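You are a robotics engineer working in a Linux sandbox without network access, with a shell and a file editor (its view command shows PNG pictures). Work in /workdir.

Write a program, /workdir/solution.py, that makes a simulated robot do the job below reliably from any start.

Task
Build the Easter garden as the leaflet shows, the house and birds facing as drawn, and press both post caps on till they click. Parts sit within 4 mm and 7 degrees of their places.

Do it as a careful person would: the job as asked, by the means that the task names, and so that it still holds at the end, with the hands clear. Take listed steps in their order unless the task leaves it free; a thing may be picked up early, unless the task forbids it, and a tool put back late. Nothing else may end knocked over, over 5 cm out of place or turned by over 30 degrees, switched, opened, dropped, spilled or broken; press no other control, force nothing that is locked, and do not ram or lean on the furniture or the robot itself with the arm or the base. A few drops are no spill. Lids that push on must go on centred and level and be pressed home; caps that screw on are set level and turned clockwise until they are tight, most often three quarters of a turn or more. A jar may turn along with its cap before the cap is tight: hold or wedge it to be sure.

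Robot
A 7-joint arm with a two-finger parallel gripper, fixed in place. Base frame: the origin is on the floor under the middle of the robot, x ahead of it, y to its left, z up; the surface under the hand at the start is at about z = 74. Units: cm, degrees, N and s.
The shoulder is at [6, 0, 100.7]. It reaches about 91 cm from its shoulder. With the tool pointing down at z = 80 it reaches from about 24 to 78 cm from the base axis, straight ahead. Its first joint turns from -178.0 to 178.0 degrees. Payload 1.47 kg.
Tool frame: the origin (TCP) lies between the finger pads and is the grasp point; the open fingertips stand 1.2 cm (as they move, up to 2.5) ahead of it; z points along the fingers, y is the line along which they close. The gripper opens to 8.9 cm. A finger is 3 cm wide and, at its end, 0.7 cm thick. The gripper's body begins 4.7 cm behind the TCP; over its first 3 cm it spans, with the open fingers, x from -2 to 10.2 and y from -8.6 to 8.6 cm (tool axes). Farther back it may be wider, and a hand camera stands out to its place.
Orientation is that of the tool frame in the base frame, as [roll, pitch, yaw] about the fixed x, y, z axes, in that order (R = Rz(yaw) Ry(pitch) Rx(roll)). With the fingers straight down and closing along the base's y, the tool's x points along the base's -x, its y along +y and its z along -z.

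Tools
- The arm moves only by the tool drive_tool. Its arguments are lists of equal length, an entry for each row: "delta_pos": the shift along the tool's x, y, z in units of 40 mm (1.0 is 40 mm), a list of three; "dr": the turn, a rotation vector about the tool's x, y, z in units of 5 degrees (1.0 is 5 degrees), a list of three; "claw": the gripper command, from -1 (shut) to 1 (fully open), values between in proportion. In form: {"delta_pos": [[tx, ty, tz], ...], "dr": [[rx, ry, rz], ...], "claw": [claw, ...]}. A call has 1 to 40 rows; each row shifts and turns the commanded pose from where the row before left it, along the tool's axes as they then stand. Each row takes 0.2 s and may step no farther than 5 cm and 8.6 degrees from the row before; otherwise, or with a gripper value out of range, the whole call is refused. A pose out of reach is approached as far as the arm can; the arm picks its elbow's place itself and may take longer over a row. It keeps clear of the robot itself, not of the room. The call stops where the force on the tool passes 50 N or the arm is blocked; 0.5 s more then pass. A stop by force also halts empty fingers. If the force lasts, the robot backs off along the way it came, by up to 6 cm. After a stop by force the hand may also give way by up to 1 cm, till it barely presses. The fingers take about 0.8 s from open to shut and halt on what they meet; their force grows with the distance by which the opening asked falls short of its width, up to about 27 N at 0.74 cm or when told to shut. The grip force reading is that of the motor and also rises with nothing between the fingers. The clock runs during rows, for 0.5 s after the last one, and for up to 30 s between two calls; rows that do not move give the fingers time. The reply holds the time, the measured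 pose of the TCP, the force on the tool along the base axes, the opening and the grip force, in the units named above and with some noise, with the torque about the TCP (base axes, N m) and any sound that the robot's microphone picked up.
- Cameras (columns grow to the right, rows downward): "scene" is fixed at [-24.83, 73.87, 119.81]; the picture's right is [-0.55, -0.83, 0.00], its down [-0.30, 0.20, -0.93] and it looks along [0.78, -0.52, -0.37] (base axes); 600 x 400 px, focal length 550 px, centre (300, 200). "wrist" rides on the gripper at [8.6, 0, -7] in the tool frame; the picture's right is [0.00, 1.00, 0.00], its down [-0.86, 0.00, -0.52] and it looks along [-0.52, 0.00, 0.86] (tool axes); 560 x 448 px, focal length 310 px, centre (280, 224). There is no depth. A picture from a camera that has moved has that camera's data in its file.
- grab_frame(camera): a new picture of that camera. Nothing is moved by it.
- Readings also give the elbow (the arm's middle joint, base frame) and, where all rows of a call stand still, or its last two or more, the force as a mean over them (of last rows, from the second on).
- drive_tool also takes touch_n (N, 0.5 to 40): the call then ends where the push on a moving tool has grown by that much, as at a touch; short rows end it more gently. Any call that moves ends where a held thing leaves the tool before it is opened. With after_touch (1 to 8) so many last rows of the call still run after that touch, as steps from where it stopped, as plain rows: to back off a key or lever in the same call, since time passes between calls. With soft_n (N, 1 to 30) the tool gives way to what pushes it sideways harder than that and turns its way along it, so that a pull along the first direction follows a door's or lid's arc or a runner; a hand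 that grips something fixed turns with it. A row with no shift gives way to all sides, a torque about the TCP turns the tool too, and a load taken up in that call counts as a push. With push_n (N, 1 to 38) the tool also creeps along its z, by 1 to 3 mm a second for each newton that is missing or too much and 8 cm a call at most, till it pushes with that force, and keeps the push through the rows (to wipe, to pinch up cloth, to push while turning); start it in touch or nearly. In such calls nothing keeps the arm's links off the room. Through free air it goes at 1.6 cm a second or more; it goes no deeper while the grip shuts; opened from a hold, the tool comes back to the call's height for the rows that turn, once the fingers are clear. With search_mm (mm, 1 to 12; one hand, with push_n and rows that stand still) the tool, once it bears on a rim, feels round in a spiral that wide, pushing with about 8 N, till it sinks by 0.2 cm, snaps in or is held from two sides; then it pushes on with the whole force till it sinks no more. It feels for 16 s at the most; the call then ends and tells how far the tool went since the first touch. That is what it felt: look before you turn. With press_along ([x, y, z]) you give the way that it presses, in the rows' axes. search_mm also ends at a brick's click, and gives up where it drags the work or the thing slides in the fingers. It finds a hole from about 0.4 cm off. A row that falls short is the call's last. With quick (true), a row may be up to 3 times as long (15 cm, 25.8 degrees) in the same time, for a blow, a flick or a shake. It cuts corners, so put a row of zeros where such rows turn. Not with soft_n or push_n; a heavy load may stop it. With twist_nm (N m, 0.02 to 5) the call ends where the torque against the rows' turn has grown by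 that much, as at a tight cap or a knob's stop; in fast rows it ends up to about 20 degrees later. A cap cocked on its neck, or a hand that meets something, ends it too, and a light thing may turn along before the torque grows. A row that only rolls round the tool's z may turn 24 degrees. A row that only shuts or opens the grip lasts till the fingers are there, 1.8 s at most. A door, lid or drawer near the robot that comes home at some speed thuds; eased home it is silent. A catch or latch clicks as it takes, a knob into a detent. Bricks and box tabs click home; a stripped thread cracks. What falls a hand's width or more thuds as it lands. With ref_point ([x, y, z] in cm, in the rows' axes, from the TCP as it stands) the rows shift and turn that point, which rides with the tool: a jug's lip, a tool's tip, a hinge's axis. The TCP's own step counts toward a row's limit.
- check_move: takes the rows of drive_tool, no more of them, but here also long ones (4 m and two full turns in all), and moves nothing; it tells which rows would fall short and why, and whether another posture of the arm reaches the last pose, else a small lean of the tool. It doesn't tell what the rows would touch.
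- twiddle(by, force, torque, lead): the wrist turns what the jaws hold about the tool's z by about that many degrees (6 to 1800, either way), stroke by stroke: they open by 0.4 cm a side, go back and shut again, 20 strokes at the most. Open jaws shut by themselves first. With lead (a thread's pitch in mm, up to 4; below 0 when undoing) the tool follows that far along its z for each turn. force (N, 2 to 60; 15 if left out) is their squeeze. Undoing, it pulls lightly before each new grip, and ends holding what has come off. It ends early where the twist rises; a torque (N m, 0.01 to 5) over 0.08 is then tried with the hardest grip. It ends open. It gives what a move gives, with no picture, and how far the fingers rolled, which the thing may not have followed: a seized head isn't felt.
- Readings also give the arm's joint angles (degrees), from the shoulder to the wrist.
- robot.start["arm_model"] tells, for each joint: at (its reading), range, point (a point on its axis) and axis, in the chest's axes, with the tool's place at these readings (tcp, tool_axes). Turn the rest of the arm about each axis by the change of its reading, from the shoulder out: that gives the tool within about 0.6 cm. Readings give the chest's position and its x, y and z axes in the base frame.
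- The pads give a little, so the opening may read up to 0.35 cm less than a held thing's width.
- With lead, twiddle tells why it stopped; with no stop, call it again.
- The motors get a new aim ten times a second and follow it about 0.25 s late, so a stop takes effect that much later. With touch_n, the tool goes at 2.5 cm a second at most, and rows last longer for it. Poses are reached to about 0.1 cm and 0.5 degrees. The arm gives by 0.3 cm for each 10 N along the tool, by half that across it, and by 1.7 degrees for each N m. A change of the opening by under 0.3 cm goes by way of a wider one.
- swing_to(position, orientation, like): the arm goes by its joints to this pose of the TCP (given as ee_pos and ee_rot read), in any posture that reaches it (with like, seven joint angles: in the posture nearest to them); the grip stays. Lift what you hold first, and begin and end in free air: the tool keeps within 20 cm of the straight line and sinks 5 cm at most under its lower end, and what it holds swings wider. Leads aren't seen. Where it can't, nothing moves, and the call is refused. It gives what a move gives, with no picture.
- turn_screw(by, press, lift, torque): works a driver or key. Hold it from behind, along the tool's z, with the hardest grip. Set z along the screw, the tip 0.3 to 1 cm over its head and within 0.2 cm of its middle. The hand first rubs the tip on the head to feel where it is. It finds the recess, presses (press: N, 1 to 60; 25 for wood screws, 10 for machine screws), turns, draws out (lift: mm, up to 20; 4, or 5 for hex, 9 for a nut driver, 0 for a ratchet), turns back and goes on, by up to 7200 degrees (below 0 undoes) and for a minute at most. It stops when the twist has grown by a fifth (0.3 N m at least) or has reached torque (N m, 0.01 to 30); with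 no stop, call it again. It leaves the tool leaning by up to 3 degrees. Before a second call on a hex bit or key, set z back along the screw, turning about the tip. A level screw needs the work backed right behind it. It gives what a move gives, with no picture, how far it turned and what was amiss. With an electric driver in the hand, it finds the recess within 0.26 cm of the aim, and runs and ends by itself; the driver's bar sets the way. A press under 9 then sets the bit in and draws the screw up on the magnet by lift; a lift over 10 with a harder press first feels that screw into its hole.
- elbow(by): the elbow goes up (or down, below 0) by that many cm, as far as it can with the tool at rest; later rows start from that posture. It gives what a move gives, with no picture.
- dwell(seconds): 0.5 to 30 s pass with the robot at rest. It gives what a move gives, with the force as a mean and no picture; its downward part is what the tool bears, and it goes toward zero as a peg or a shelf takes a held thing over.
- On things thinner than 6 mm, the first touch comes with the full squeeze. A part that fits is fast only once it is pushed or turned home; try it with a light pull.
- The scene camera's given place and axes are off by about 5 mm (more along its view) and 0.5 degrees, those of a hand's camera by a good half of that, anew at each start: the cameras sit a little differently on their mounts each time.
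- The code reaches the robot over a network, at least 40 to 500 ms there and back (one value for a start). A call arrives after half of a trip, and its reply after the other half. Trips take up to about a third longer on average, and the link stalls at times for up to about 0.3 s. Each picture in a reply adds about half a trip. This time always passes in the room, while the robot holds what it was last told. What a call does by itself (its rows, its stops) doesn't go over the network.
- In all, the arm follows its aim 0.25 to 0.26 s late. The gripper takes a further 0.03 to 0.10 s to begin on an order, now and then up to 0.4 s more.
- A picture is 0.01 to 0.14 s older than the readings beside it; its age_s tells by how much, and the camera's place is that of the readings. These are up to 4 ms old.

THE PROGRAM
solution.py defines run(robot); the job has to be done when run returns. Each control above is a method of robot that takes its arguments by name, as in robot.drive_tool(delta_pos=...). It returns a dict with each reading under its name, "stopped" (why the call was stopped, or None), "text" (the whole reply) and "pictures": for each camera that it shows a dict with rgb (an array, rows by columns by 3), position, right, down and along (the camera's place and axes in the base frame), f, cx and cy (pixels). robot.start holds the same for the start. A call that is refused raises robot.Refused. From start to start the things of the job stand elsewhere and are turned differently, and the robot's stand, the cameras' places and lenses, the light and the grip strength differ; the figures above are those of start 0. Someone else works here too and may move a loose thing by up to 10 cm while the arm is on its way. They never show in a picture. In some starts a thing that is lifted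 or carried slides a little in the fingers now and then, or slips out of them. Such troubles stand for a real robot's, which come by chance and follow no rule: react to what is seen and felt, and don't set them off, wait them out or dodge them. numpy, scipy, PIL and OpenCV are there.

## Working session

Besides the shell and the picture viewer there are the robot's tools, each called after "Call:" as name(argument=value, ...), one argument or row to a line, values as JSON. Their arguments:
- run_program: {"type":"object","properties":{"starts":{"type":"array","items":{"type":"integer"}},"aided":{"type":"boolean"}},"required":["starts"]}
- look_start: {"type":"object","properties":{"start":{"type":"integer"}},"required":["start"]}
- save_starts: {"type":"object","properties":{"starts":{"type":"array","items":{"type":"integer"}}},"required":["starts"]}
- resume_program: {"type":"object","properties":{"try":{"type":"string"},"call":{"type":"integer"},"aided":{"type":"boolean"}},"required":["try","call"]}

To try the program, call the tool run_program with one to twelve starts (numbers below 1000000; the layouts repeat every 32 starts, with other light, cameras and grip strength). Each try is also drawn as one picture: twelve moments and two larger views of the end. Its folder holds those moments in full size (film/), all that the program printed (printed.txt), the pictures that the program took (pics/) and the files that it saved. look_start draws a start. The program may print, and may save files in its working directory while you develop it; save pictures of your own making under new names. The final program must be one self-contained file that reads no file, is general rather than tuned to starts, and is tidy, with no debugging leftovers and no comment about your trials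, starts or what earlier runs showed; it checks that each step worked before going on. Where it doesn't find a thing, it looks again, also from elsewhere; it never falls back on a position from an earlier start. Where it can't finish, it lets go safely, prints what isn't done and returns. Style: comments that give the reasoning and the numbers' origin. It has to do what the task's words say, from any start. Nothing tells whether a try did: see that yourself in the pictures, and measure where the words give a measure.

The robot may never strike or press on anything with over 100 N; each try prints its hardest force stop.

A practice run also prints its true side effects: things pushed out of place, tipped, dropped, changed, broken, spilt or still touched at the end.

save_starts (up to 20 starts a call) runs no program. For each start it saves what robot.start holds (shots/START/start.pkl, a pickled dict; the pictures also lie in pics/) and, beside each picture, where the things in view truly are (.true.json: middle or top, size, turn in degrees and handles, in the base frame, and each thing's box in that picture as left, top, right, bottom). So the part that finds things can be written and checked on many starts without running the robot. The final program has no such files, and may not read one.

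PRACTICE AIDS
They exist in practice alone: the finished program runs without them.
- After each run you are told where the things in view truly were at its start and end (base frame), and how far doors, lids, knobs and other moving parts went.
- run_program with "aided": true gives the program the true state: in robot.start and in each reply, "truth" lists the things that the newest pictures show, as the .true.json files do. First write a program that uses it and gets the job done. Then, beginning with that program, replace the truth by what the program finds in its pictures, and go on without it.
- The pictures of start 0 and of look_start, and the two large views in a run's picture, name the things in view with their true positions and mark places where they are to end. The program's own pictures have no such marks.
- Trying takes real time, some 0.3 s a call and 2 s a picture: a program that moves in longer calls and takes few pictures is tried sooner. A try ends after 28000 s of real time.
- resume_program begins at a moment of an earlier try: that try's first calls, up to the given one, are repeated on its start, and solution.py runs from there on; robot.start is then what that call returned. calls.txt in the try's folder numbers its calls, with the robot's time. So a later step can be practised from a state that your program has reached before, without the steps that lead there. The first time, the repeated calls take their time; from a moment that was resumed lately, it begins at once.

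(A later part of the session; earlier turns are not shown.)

Call:
run_program(
  starts=[0,1,2,3,4,5,6,7,8,9,11,12],
)

```text
start 0: the program ran to its end; ended at 27 s after 22 calls; force stops 0; side effects: none; picture: runs/013_start0/film.png
truly, at the start (base frame, cm): fence picket middle [34.3, 60.5, 78.6], turned -45.0 degrees; fence picket middle [37.8, 56.9, 78.6], turned -45.0 degrees; fence picket middle [41.4, 53.4, 78.6], turned -45.0 degrees; fence picket middle [29.3, 55.5, 78.6], turned -45.0 degrees; fence picket middle [32.9, 52.0, 78.6], turned -45.0 degrees; fence picket middle [36.4, 48.4, 78.6], turned -45.0 degrees; fence post middle [25.8, 48.4, 78.0], turned -45.0 degrees; fence post middle [30.4, 43.8, 78.0], turned -45.0 degrees; fence rail middle [41.0, 24.0, 75.8], turned -45.0 degrees; hen house middle [64.6, -0.7, 78.0], turned 48.0 degrees; hen house roof middle [43.6, 9.4, 75.8], turned -44.0 degrees; wooden tulip middle [43.7, 15.3, 75.3], turned 45.0 degrees; wooden tulip middle [80.9, 27.0, 74.7], turned -96.0 degrees; wooden tulip middle [84.9, 15.1, 75.0], turned 133.0 degrees; wooden hen middle [53.9, 12.3, 77.7], turned 99.0 degrees; peg chick middle [51.4, -0.3, 76.7], turned -5.0 degrees
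truly, at the end (base frame, cm): fence picket middle [34.3, 60.5, 78.6], turned -45.0 degrees; fence picket middle [37.8, 56.9, 78.6], turned -45.0 degrees; fence picket middle [41.4, 53.4, 78.6], turned -45.0 degrees; fence picket middle [29.3, 55.5, 78.6], turned -45.0 degrees; fence picket middle [32.9, 52.0, 78.6], turned -45.0 degrees; fence picket middle [36.4, 48.4, 78.6], turned -45.0 degrees; fence post middle [25.8, 48.4, 78.0], turned -45.0 degrees; fence post middle [30.4, 43.8, 78.0], turned -45.0 degrees; fence rail middle [41.0, 24.0, 75.8], turned -45.0 degrees; hen house middle [64.6, -0.7, 78.0], turned 48.0 degrees; hen house roof middle [43.6, 9.4, 75.8], turned -44.0 degrees; wooden tulip middle [43.7, 15.3, 75.3], turned 45.0 degrees; wooden tulip middle [80.9, 27.0, 74.7], turned -96.0 degrees; wooden tulip middle [84.9, 15.1, 75.0], turned 133.0 degrees; wooden hen middle [53.9, 12.3, 77.7], turned 99.0 degrees; peg chick middle [51.4, -0.3, 76.7], turned -5.0 degrees

start 1: the program ran to its end; ended at 23 s after 21 calls; force stops 0; side effects: none; picture: runs/013_start1/film.png
truly, at the start (base frame, cm): fence picket middle [57.0, 13.5, 78.6], turned -90.0 degrees; fence picket middle [57.0, 8.5, 78.6], turned -90.0 degrees; fence picket middle [57.0, 3.5, 78.6], turned -90.0 degrees; fence picket middle [50.0, 13.5, 78.6], turned -90.0 degrees; fence picket middle [50.0, 8.5, 78.6], turned -90.0 degrees; fence picket middle [50.0, 3.5, 78.6], turned -90.0 degrees; fence post middle [42.5, 11.0, 78.0], turned -90.0 degrees; fence post middle [42.5, 4.5, 78.0], turned -90.0 degrees; fence rail middle [36.0, -17.0, 75.8], turned -90.0 degrees; hen house middle [39.2, -44.1, 77.6], turned -14.0 degrees; hen house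 roof middle [30.7, -37.2, 76.0], turned -72.0 degrees; wooden tulip middle [49.3, -55.0, 75.3], turned -91.0 degrees; wooden tulip middle [60.2, -43.1, 75.3], turned 19.0 degrees; wooden tulip middle [29.7, -31.4, 75.0], turned -121.0 degrees; wooden hen middle [40.2, -28.0, 77.7], turned 76.0 degrees; peg chick middle [43.7, -52.1, 77.3], turned -60.0 degrees
truly, at the end (base frame, cm): fence picket middle [57.0, 13.5, 78.6], turned -90.0 degrees; fence picket middle [57.0, 8.5, 78.6], turned -90.0 degrees; fence picket middle [57.0, 3.5, 78.6], turned -90.0 degrees; fence picket middle [50.0, 13.5, 78.6], turned -90.0 degrees; fence picket middle [50.0, 8.5, 78.6], turned -90.0 degrees; fence picket middle [50.0, 3.5, 78.6], turned -90.0 degrees; fence post middle [42.5, 11.0, 78.0], turned -90.0 degrees; fence post middle [42.5, 4.5, 78.0], turned -90.0 degrees; fence rail middle [36.0, -17.0, 75.8], turned -90.0 degrees; hen house middle [39.2, -44.1, 77.6], turned -14.0 degrees; hen house roof middle [30.7, -37.2, 76.0], turned -72.0 degrees; wooden tulip middle [49.3, -55.0, 75.3], turned -91.0 degrees; wooden tulip middle [60.2, -43.1, 75.3], turned 19.0 degrees; wooden tulip middle [29.7, -31.4, 75.0], turned -121.0 degrees; wooden hen middle [40.2, -28.0, 77.7], turned 76.0 degrees; peg chick middle [43.7, -52.1, 77.3], turned -60.0 degrees

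start 2: the program ran to its end; ended at 32 s after 22 calls; force stops 0; side effects: none; picture: runs/013_start2/film.png
truly, at the start (base frame, cm): fence picket middle [23.7, 64.0, 78.6], turned -45.0 degrees; fence picket middle [27.2, 60.5, 78.6], turned -45.0 degrees; fence picket middle [30.8, 56.9, 78.6], turned -45.0 degrees; fence picket middle [18.7, 59.0, 78.6], turned -45.0 degrees; fence picket middle [22.3, 55.5, 78.6], turned -45.0 degrees; fence picket middle [25.8, 52.0, 78.6], turned -45.0 degrees; fence post middle [15.2, 52.0, 78.0], turned -45.0 degrees; fence post middle [19.8, 47.4, 78.0], turned -45.0 degrees; fence rail middle [30.4, 27.6, 75.8], turned -45.0 degrees; hen house middle [47.6, 18.5, 78.0], turned 132.0 degrees; hen house roof middle [46.6, 5.4, 76.0], turned -108.0 degrees; wooden tulip middle [37.1, 25.3, 75.3], turned -147.0 degrees; wooden tulip middle [70.8, 7.3, 74.7], turned 156.0 degrees; wooden tulip middle [73.5, 15.8, 75.1], turned -138.0 degrees; wooden hen middle [77.3, 31.3, 77.1], turned -178.0 degrees; peg chick middle [70.2, 26.8, 76.7], turned 144.0 degrees
truly, at the end (base frame, cm): fence picket middle [23.7, 64.0, 78.6], turned -45.0 degrees; fence picket middle [27.2, 60.5, 78.6], turned -45.0 degrees; fence picket middle [30.8, 56.9, 78.6], turned -45.0 degrees; fence picket middle [18.7, 59.0, 78.6], turned -45.0 degrees; fence picket middle [22.3, 55.5, 78.6], turned -45.0 degrees; fence picket middle [25.8, 52.0, 78.6], turned -45.0 degrees; fence post middle [15.2, 52.0, 78.0], turned -45.0 degrees; fence post middle [19.8, 47.4, 78.0], turned -45.0 degrees; fence rail middle [30.4, 27.6, 75.8], turned -45.0 degrees; hen house middle [47.6, 18.5, 78.0], turned 132.0 degrees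; hen house roof middle [46.6, 5.4, 76.0], turned -108.0 degrees; wooden tulip middle [37.1, 25.3, 75.3], turned -147.0 degrees; wooden tulip middle [70.8, 7.3, 74.7], turned 156.0 degrees; wooden tulip middle [73.5, 15.8, 75.1], turned -138.0 degrees; wooden hen middle [77.3, 31.3, 77.1], turned -178.0 degrees; peg chick middle [70.2, 26.8, 76.7], turned 144.0 degrees
solution.py:729: RuntimeWarning: divide by zero encountered in divide
  at = np.clip(seen[..., :2] / seen[..., 2:] * view.f + np.float32(view.centre + 1.5), 0, view.size + 1).astype(np.int32)

start 3: the program ran to its end; ended at 30 s after 21 calls; force stops 0; side effects: none; picture: runs/013_start3/film.png
truly, at the start (base frame, cm): fence picket middle [57.0, 23.5, 78.6], turned -90.0 degrees; fence picket middle [57.0, 18.5, 78.6], turned -90.0 degrees; fence picket middle [57.0, 13.5, 78.6], turned -90.0 degrees; fence picket middle [50.0, 23.5, 78.6], turned -90.0 degrees; fence picket middle [50.0, 18.5, 78.6], turned -90.0 degrees; fence picket middle [50.0, 13.5, 78.6], turned -90.0 degrees; fence post middle [42.5, 21.0, 78.0], turned -90.0 degrees; fence post middle [42.5, 14.5, 78.0], turned -90.0 degrees; fence rail middle [36.0, -7.0, 75.8], turned -90.0 degrees; hen house middle [50.4, -54.4, 77.4], turned -138.0 degrees; hen house roof middle [37.0, -37.9, 76.0], turned 90.0 degrees; wooden tulip middle [28.8, -40.1, 75.1], turned 124.0 degrees; wooden tulip middle [34.1, -44.7, 75.0], turned -6.0 degrees; wooden tulip middle [32.3, -16.6, 75.3], turned 11.0 degrees; wooden hen middle [46.9, -27.7, 75.9], turned 131.0 degrees; peg chick middle [61.9, -39.8, 77.3], turned 142.0 degrees
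truly, at the end (base frame, cm): fence picket middle [57.0, 23.5, 78.6], turned -90.0 degrees; fence picket middle [57.0, 18.5, 78.6], turned -90.0 degrees; fence picket middle [57.0, 13.5, 78.6], turned -90.0 degrees; fence picket middle [50.0, 23.5, 78.6], turned -90.0 degrees; fence picket middle [50.0, 18.5, 78.6], turned -90.0 degrees; fence picket middle [50.0, 13.5, 78.6], turned -90.0 degrees; fence post middle [42.5, 21.0, 78.0], turned -90.0 degrees; fence post middle [42.5, 14.5, 78.0], turned -90.0 degrees; fence rail middle [36.0, -7.0, 75.8], turned -90.0 degrees; hen house middle [50.4, -54.4, 77.4], turned -138.0 degrees; hen house roof middle [37.0, -37.9, 76.0], turned 90.0 degrees; wooden tulip middle [28.8, -40.1, 75.1], turned 124.0 degrees; wooden tulip middle [34.1, -44.7, 75.0], turned -6.0 degrees; wooden tulip middle [32.3, -16.6, 75.3], turned 11.0 degrees; wooden hen middle [46.9, -27.7, 75.9], turned 131.0 degrees; peg chick middle [61.9, -39.8, 77.3], turned 142.0 degrees

start 4: the program ran to its end; ended at 27 s after 22 calls; force stops 0; side effects: none; picture: runs/013_start4/film.png
truly, at the start (base frame, cm): fence picket middle [57.0, 13.5, 78.6], turned -90.0 degrees; fence picket middle [57.0, 8.5, 78.6], turned -90.0 degrees; fence picket middle [57.0, 3.5, 78.6], turned -90.0 degrees; fence picket middle [50.0, 13.5, 78.6], turned -90.0 degrees; fence picket middle [50.0, 8.5, 78.6], turned -90.0 degrees; fence picket middle [50.0, 3.5, 78.6], turned -90.0 degrees; fence post middle [42.5, 11.0, 78.0], turned -90.0 degrees; fence post middle [42.5, 4.5, 78.0], turned -90.0 degrees; fence rail middle [36.0, -17.0, 75.8], turned -90.0 degrees; hen house middle [29.3, -30.9, 78.0], turned -37.0 degrees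; hen house roof middle [32.6, -49.4, 76.0], turned -146.0 degrees; wooden tulip middle [53.2, -45.8, 75.3], turned 21.0 degrees; wooden tulip middle [63.7, -48.4, 74.7], turned 167.0 degrees; wooden tulip middle [46.5, -44.0, 75.3], turned 22.0 degrees; wooden hen middle [48.4, -56.6, 77.1], turned -2.0 degrees; peg chick middle [66.0, -41.5, 76.7], turned 42.0 degrees
truly, at the end (base frame, cm): fence picket middle [57.0, 13.5, 78.6], turned -90.0 degrees; fence picket middle [57.0, 8.5, 78.6], turned -90.0 degrees; fence picket middle [57.0, 3.5, 78.6], turned -90.0 degrees; fence picket middle [50.0, 13.5, 78.6], turned -90.0 degrees; fence picket middle [50.0, 8.5, 78.6], turned -90.0 degrees; fence picket middle [50.0, 3.5, 78.6], turned -90.0 degrees; fence post middle [42.5, 11.0, 78.0], turned -90.0 degrees; fence post middle [42.5, 4.5, 78.0], turned -90.0 degrees; fence rail middle [36.0, -17.0, 75.8], turned -90.0 degrees; hen house middle [29.3, -30.9, 78.0], turned -37.0 degrees; hen house roof middle [32.6, -49.4, 76.0], turned -146.0 degrees; wooden tulip middle [53.2, -45.8, 75.3], turned 21.0 degrees; wooden tulip middle [63.7, -48.4, 74.7], turned 167.0 degrees; wooden tulip middle [46.5, -44.0, 75.3], turned 22.0 degrees; wooden hen middle [48.4, -56.6, 77.1], turned -2.0 degrees; peg chick middle [66.0, -41.5, 76.7], turned 42.0 degrees

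start 5: the program ran to its end; ended at 24 s after 22 calls; force stops 0; side effects: none; picture: runs/013_start5/film.png
truly, at the start (base frame, cm): fence picket middle [57.0, 13.5, 78.6], turned -90.0 degrees; fence picket middle [57.0, 8.5, 78.6], turned -90.0 degrees; fence picket middle [57.0, 3.5, 78.6], turned -90.0 degrees; fence picket middle [50.0, 13.5, 78.6], turned -90.0 degrees; fence picket middle [50.0, 8.5, 78.6], turned -90.0 degrees; fence picket middle [50.0, 3.5, 78.6], turned -90.0 degrees; fence post middle [42.5, 11.0, 78.0], turned -90.0 degrees; fence post middle [42.5, 4.5, 78.0], turned -90.0 degrees; fence rail middle [36.0, -17.0, 75.8], turned -90.0 degrees; hen house middle [33.9, -48.7, 78.0], turned -157.0 degrees; hen house roof middle [30.0, -30.9, 76.0], turned -122.0 degrees; wooden tulip middle [63.0, -56.1, 74.7], turned 105.0 degrees; wooden tulip middle [43.7, -36.0, 75.3], turned -124.0 degrees; wooden tulip middle [44.9, -48.6, 75.3], turned 161.0 degrees; wooden hen middle [67.5, -42.4, 77.1], turned 116.0 degrees; peg chick middle [45.1, -62.8, 76.7], turned 56.0 degrees
truly, at the end (base frame, cm): fence picket middle [57.0, 13.5, 78.6], turned -90.0 degrees; fence picket middle [57.0, 8.5, 78.6], turned -90.0 degrees; fence picket middle [57.0, 3.5, 78.6], turned -90.0 degrees; fence picket middle [50.0, 13.5, 78.6], turned -90.0 degrees; fence picket middle [50.0, 8.5, 78.6], turned -90.0 degrees; fence picket middle [50.0, 3.5, 78.6], turned -90.0 degrees; fence post middle [42.5, 11.0, 78.0], turned -90.0 degrees; fence post middle [42.5, 4.5, 78.0], turned -90.0 degrees; fence rail middle [36.0, -17.0, 75.8], turned -90.0 degrees; hen house middle [33.9, -48.7, 78.0], turned -157.0 degrees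; hen house roof middle [30.0, -30.9, 76.0], turned -122.0 degrees; wooden tulip middle [63.0, -56.1, 74.7], turned 105.0 degrees; wooden tulip middle [43.7, -36.0, 75.3], turned -124.0 degrees; wooden tulip middle [44.9, -48.6, 75.3], turned 161.0 degrees; wooden hen middle [67.5, -42.4, 77.1], turned 116.0 degrees; peg chick middle [45.1, -62.8, 76.7], turned 56.0 degrees

start 6: the program ran to its end; ended at 35 s after 21 calls; force stops 0; side effects: none; picture: runs/013_start6/film.png
truly, at the start (base frame, cm): fence picket middle [27.2, 60.5, 78.6], turned -45.0 degrees; fence picket middle [30.8, 56.9, 78.6], turned -45.0 degrees; fence picket middle [34.3, 53.4, 78.6], turned -45.0 degrees; fence picket middle [22.3, 55.5, 78.6], turned -45.0 degrees; fence picket middle [25.8, 52.0, 78.6], turned -45.0 degrees; fence picket middle [29.3, 48.4, 78.6], turned -45.0 degrees; fence post middle [18.7, 48.4, 78.0], turned -45.0 degrees; fence post middle [23.3, 43.8, 78.0], turned -45.0 degrees; fence rail middle [33.9, 24.0, 75.8], turned -45.0 degrees; hen house middle [55.4, -4.5, 78.0], turned 28.0 degrees; hen house roof middle [65.6, 0.8, 76.0], turned 90.0 degrees; wooden tulip middle [57.1, 9.3, 75.3], turned -42.0 degrees; wooden tulip middle [53.5, 5.3, 75.3], turned -162.0 degrees; wooden tulip middle [73.9, 28.7, 74.7], turned 13.0 degrees; wooden hen middle [83.6, 22.2, 77.1], turned 83.0 degrees; peg chick middle [37.3, 12.7, 77.3], turned 24.0 degrees
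truly, at the end (base frame, cm): fence picket middle [27.2, 60.5, 78.6], turned -45.0 degrees; fence picket middle [30.8, 56.9, 78.6], turned -45.0 degrees; fence picket middle [34.3, 53.4, 78.6], turned -45.0 degrees; fence picket middle [22.3, 55.5, 78.6], turned -45.0 degrees; fence picket middle [25.8, 52.0, 78.6], turned -45.0 degrees; fence picket middle [29.3, 48.4, 78.6], turned -45.0 degrees; fence post middle [18.7, 48.4, 78.0], turned -45.0 degrees; fence post middle [23.3, 43.8, 78.0], turned -45.0 degrees; fence rail middle [33.9, 24.0, 75.8], turned -45.0 degrees; hen house middle [55.4, -4.5, 78.0], turned 28.0 degrees; hen house roof middle [65.6, 0.8, 76.0], turned 90.0 degrees; wooden tulip middle [57.1, 9.3, 75.3], turned -42.0 degrees; wooden tulip middle [53.5, 5.3, 75.3], turned -162.0 degrees; wooden tulip middle [73.9, 28.7, 74.7], turned 13.0 degrees; wooden hen middle [83.6, 22.2, 77.1], turned 83.0 degrees; peg chick middle [37.3, 12.7, 77.3], turned 24.0 degrees

start 7: the program ran to its end; ended at 22 s after 22 calls; force stops 0; side effects: none; picture: runs/013_start7/film.png
truly, at the start (base frame, cm): fence picket middle [27.2, 60.5, 78.6], turned -45.0 degrees; fence picket middle [30.8, 56.9, 78.6], turned -45.0 degrees; fence picket middle [34.3, 53.4, 78.6], turned -45.0 degrees; fence picket middle [22.3, 55.5, 78.6], turned -45.0 degrees; fence picket middle [25.8, 52.0, 78.6], turned -45.0 degrees; fence picket middle [29.3, 48.4, 78.6], turned -45.0 degrees; fence post middle [18.7, 48.4, 78.0], turned -45.0 degrees; fence post middle [23.3, 43.8, 78.0], turned -45.0 degrees; fence rail middle [33.9, 24.0, 75.8], turned -45.0 degrees; hen house middle [47.9, 10.8, 78.0], turned -168.0 degrees; hen house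 roof middle [63.0, -0.6, 76.0], turned -109.0 degrees; wooden tulip middle [56.5, 3.6, 75.3], turned -19.0 degrees; wooden tulip middle [48.1, -3.9, 74.7], turned 81.0 degrees; wooden tulip middle [77.3, 25.4, 74.7], turned -115.0 degrees; wooden hen middle [81.4, 14.6, 77.1], turned -97.0 degrees; peg chick middle [78.1, 8.0, 76.7], turned -114.0 degrees
truly, at the end (base frame, cm): fence picket middle [27.2, 60.5, 78.6], turned -45.0 degrees; fence picket middle [30.8, 56.9, 78.6], turned -45.0 degrees; fence picket middle [34.3, 53.4, 78.6], turned -45.0 degrees; fence picket middle [22.3, 55.5, 78.6], turned -45.0 degrees; fence picket middle [25.8, 52.0, 78.6], turned -45.0 degrees; fence picket middle [29.3, 48.4, 78.6], turned -45.0 degrees; fence post middle [18.7, 48.4, 78.0], turned -45.0 degrees; fence post middle [23.3, 43.8, 78.0], turned -45.0 degrees; fence rail middle [33.9, 24.0, 75.8], turned -45.0 degrees; hen house middle [47.9, 10.8, 78.0], turned -168.0 degrees; hen house roof middle [63.0, -0.6, 76.0], turned -109.0 degrees; wooden tulip middle [56.5, 3.6, 75.3], turned -19.0 degrees; wooden tulip middle [48.1, -3.9, 74.7], turned 81.0 degrees; wooden tulip middle [77.3, 25.4, 74.7], turned -115.0 degrees; wooden hen middle [81.4, 14.6, 77.1], turned -97.0 degrees; peg chick middle [78.1, 8.0, 76.7], turned -114.0 degrees

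start 8: the program ran to its end; ended at 25 s after 21 calls; force stops 0; side effects: none; picture: runs/013_start8/film.png
truly, at the start (base frame, cm): fence picket middle [30.8, 56.9, 78.6], turned -45.0 degrees; fence picket middle [34.3, 53.4, 78.6], turned -45.0 degrees; fence picket middle [37.8, 49.9, 78.6], turned -45.0 degrees; fence picket middle [25.8, 52.0, 78.6], turned -45.0 degrees; fence picket middle [29.3, 48.4, 78.6], turned -45.0 degrees; fence picket middle [32.9, 44.9, 78.6], turned -45.0 degrees; fence post middle [22.3, 44.9, 78.0], turned -45.0 degrees; fence post middle [26.9, 40.3, 78.0], turned -45.0 degrees; fence rail middle [37.5, 20.5, 75.8], turned -45.0 degrees; hen house middle [64.5, -5.9, 78.0], turned 11.0 degrees; hen house roof middle [50.4, 5.0, 76.0], turned 31.0 degrees; wooden tulip middle [56.7, 15.4, 75.3], turned 168.0 degrees; wooden tulip middle [60.6, 14.0, 75.3], turned 28.0 degrees; wooden tulip middle [75.0, 21.5, 75.0], turned 125.0 degrees; wooden hen middle [34.3, 15.2, 77.7], turned 9.0 degrees; peg chick middle [56.2, -7.6, 77.3], turned 72.0 degrees
truly, at the end (base frame, cm): fence picket middle [30.8, 56.9, 78.6], turned -45.0 degrees; fence picket middle [34.3, 53.4, 78.6], turned -45.0 degrees; fence picket middle [37.8, 49.9, 78.6], turned -45.0 degrees; fence picket middle [25.8, 52.0, 78.6], turned -45.0 degrees; fence picket middle [29.3, 48.4, 78.6], turned -45.0 degrees; fence picket middle [32.9, 44.9, 78.6], turned -45.0 degrees; fence post middle [22.3, 44.9, 78.0], turned -45.0 degrees; fence post middle [26.9, 40.3, 78.0], turned -45.0 degrees; fence rail middle [37.5, 20.5, 75.8], turned -45.0 degrees; hen house middle [64.5, -5.9, 78.0], turned 11.0 degrees; hen house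 roof middle [50.4, 5.0, 76.0], turned 31.0 degrees; wooden tulip middle [56.7, 15.4, 75.3], turned 168.0 degrees; wooden tulip middle [60.6, 14.0, 75.3], turned 28.0 degrees; wooden tulip middle [75.0, 21.5, 75.0], turned 125.0 degrees; wooden hen middle [34.3, 15.2, 77.7], turned 9.0 degrees; peg chick middle [56.2, -7.6, 77.3], turned 72.0 degrees

start 9: the program ran to its end; ended at 30 s after 22 calls; force stops 0; side effects: none; picture: runs/013_start9/film.png
truly, at the start (base frame, cm): fence picket middle [37.8, 64.0, 78.6], turned -45.0 degrees; fence picket middle [41.4, 60.5, 78.6], turned -45.0 degrees; fence picket middle [44.9, 56.9, 78.6], turned -45.0 degrees; fence picket middle [32.9, 59.0, 78.6], turned -45.0 degrees; fence picket middle [36.4, 55.5, 78.6], turned -45.0 degrees; fence picket middle [40.0, 52.0, 78.6], turned -45.0 degrees; fence post middle [29.3, 52.0, 78.0], turned -45.0 degrees; fence post middle [33.9, 47.4, 78.0], turned -45.0 degrees; fence rail middle [44.5, 27.6, 75.8], turned -45.0 degrees; hen house middle [76.7, -4.3, 76.0], turned -122.0 degrees; hen house roof middle [55.5, 9.8, 76.0], turned 106.0 degrees; wooden tulip middle [82.8, 28.4, 74.7], turned 52.0 degrees; wooden tulip middle [73.4, 10.7, 75.3], turned 48.0 degrees; wooden tulip middle [74.9, 32.0, 75.3], turned -96.0 degrees; wooden hen middle [77.0, 22.3, 77.7], turned -171.0 degrees; peg chick middle [48.3, 14.7, 77.3], turned -80.0 degrees
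truly, at the end (base frame, cm): fence picket middle [37.8, 64.0, 78.6], turned -45.0 degrees; fence picket middle [41.4, 60.5, 78.6], turned -45.0 degrees; fence picket middle [44.9, 56.9, 78.6], turned -45.0 degrees; fence picket middle [32.9, 59.0, 78.6], turned -45.0 degrees; fence picket middle [36.4, 55.5, 78.6], turned -45.0 degrees; fence picket middle [40.0, 52.0, 78.6], turned -45.0 degrees; fence post middle [29.3, 52.0, 78.0], turned -45.0 degrees; fence post middle [33.9, 47.4, 78.0], turned -45.0 degrees; fence rail middle [44.5, 27.6, 75.8], turned -45.0 degrees; hen house middle [76.7, -4.3, 76.0], turned -122.0 degrees; hen house roof middle [55.5, 9.8, 76.0], turned 106.0 degrees; wooden tulip middle [82.8, 28.4, 74.7], turned 52.0 degrees; wooden tulip middle [73.4, 10.7, 75.3], turned 48.0 degrees; wooden tulip middle [74.9, 32.0, 75.3], turned -96.0 degrees; wooden hen middle [77.0, 22.3, 77.7], turned -171.0 degrees; peg chick middle [48.3, 14.7, 77.3], turned -80.0 degrees

start 11: the program ran to its end; ended at 26 s after 21 calls; force stops 0; side effects: none; picture: runs/013_start11/film.png
truly, at the start (base frame, cm): fence picket middle [27.2, 60.5, 78.6], turned -45.0 degrees; fence picket middle [30.8, 56.9, 78.6], turned -45.0 degrees; fence picket middle [34.3, 53.4, 78.6], turned -45.0 degrees; fence picket middle [22.3, 55.5, 78.6], turned -45.0 degrees; fence picket middle [25.8, 52.0, 78.6], turned -45.0 degrees; fence picket middle [29.3, 48.4, 78.6], turned -45.0 degrees; fence post middle [18.7, 48.4, 78.0], turned -45.0 degrees; fence post middle [23.3, 43.8, 78.0], turned -45.0 degrees; fence rail middle [33.9, 24.0, 75.8], turned -45.0 degrees; hen house middle [54.7, 16.6, 78.0], turned -46.0 degrees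; hen house roof middle [65.4, -2.6, 75.8], turned -101.0 degrees; wooden tulip middle [75.1, 11.6, 75.0], turned 17.0 degrees; wooden tulip middle [68.1, 14.2, 75.3], turned -127.0 degrees; wooden tulip middle [60.4, 8.4, 75.3], turned 87.0 degrees; wooden hen middle [56.6, -1.1, 77.7], turned -119.0 degrees; peg chick middle [39.4, 8.8, 77.3], turned -91.0 degrees
truly, at the end (base frame, cm): fence picket middle [27.2, 60.5, 78.6], turned -45.0 degrees; fence picket middle [30.8, 56.9, 78.6], turned -45.0 degrees; fence picket middle [34.3, 53.4, 78.6], turned -45.0 degrees; fence picket middle [22.3, 55.5, 78.6], turned -45.0 degrees; fence picket middle [25.8, 52.0, 78.6], turned -45.0 degrees; fence picket middle [29.3, 48.4, 78.6], turned -45.0 degrees; fence post middle [18.7, 48.4, 78.0], turned -45.0 degrees; fence post middle [23.3, 43.8, 78.0], turned -45.0 degrees; fence rail middle [33.9, 24.0, 75.8], turned -45.0 degrees; hen house middle [54.7, 16.6, 78.0], turned -46.0 degrees; hen house roof middle [65.4, -2.6, 75.8], turned -101.0 degrees; wooden tulip middle [75.1, 11.6, 75.0], turned 17.0 degrees; wooden tulip middle [68.1, 14.2, 75.3], turned -127.0 degrees; wooden tulip middle [60.4, 8.4, 75.3], turned 87.0 degrees; wooden hen middle [56.6, -1.1, 77.7], turned -119.0 degrees; peg chick middle [39.4, 8.8, 77.3], turned -91.0 degrees

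start 12: the program ran to its end; ended at 25 s after 22 calls; force stops 0; side effects: none; picture: runs/013_start12/film.png
truly, at the start (base frame, cm): fence picket middle [34.3, 60.5, 78.6], turned -45.0 degrees; fence picket middle [37.8, 56.9, 78.6], turned -45.0 degrees; fence picket middle [41.4, 53.4, 78.6], turned -45.0 degrees; fence picket middle [29.3, 55.5, 78.6], turned -45.0 degrees; fence picket middle [32.9, 52.0, 78.6], turned -45.0 degrees; fence picket middle [36.4, 48.4, 78.6], turned -45.0 degrees; fence post middle [25.8, 48.4, 78.0], turned -45.0 degrees; fence post middle [30.4, 43.8, 78.0], turned -45.0 degrees; fence rail middle [41.0, 24.0, 75.8], turned -45.0 degrees; hen house middle [61.1, 17.8, 78.0], turned -124.0 degrees; hen house roof middle [38.0, 15.9, 75.9], turned -138.0 degrees; wooden tulip middle [65.0, 22.4, 75.3], turned 87.0 degrees; wooden tulip middle [66.8, -1.9, 75.3], turned -129.0 degrees; wooden tulip middle [45.0, 11.5, 75.3], turned 43.0 degrees; wooden hen middle [81.4, 11.5, 77.7], turned 150.0 degrees; peg chick middle [76.9, 6.1, 77.3], turned 40.0 degrees
truly, at the end (base frame, cm): fence picket middle [34.3, 60.5, 78.6], turned -45.0 degrees; fence picket middle [37.8, 56.9, 78.6], turned -45.0 degrees; fence picket middle [41.4, 53.4, 78.6], turned -45.0 degrees; fence picket middle [29.3, 55.5, 78.6], turned -45.0 degrees; fence picket middle [32.9, 52.0, 78.6], turned -45.0 degrees; fence picket middle [36.4, 48.4, 78.6], turned -45.0 degrees; fence post middle [25.8, 48.4, 78.0], turned -45.0 degrees; fence post middle [30.4, 43.8, 78.0], turned -45.0 degrees; fence rail middle [41.0, 24.0, 75.8], turned -45.0 degrees; hen house middle [61.1, 17.8, 78.0], turned -124.0 degrees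; hen house roof middle [38.0, 15.9, 75.9], turned -138.0 degrees; wooden tulip middle [65.0, 22.4, 75.3], turned 87.0 degrees; wooden tulip middle [45.0, 11.5, 75.3], turned 43.0 degrees; wooden hen middle [81.4, 11.5, 77.7], turned 150.0 degrees; peg chick middle [76.9, 6.1, 77.3], turned 40.0 degrees; peg chick middle [85.6, 18.3, 76.7], turned -134.0 degrees
```

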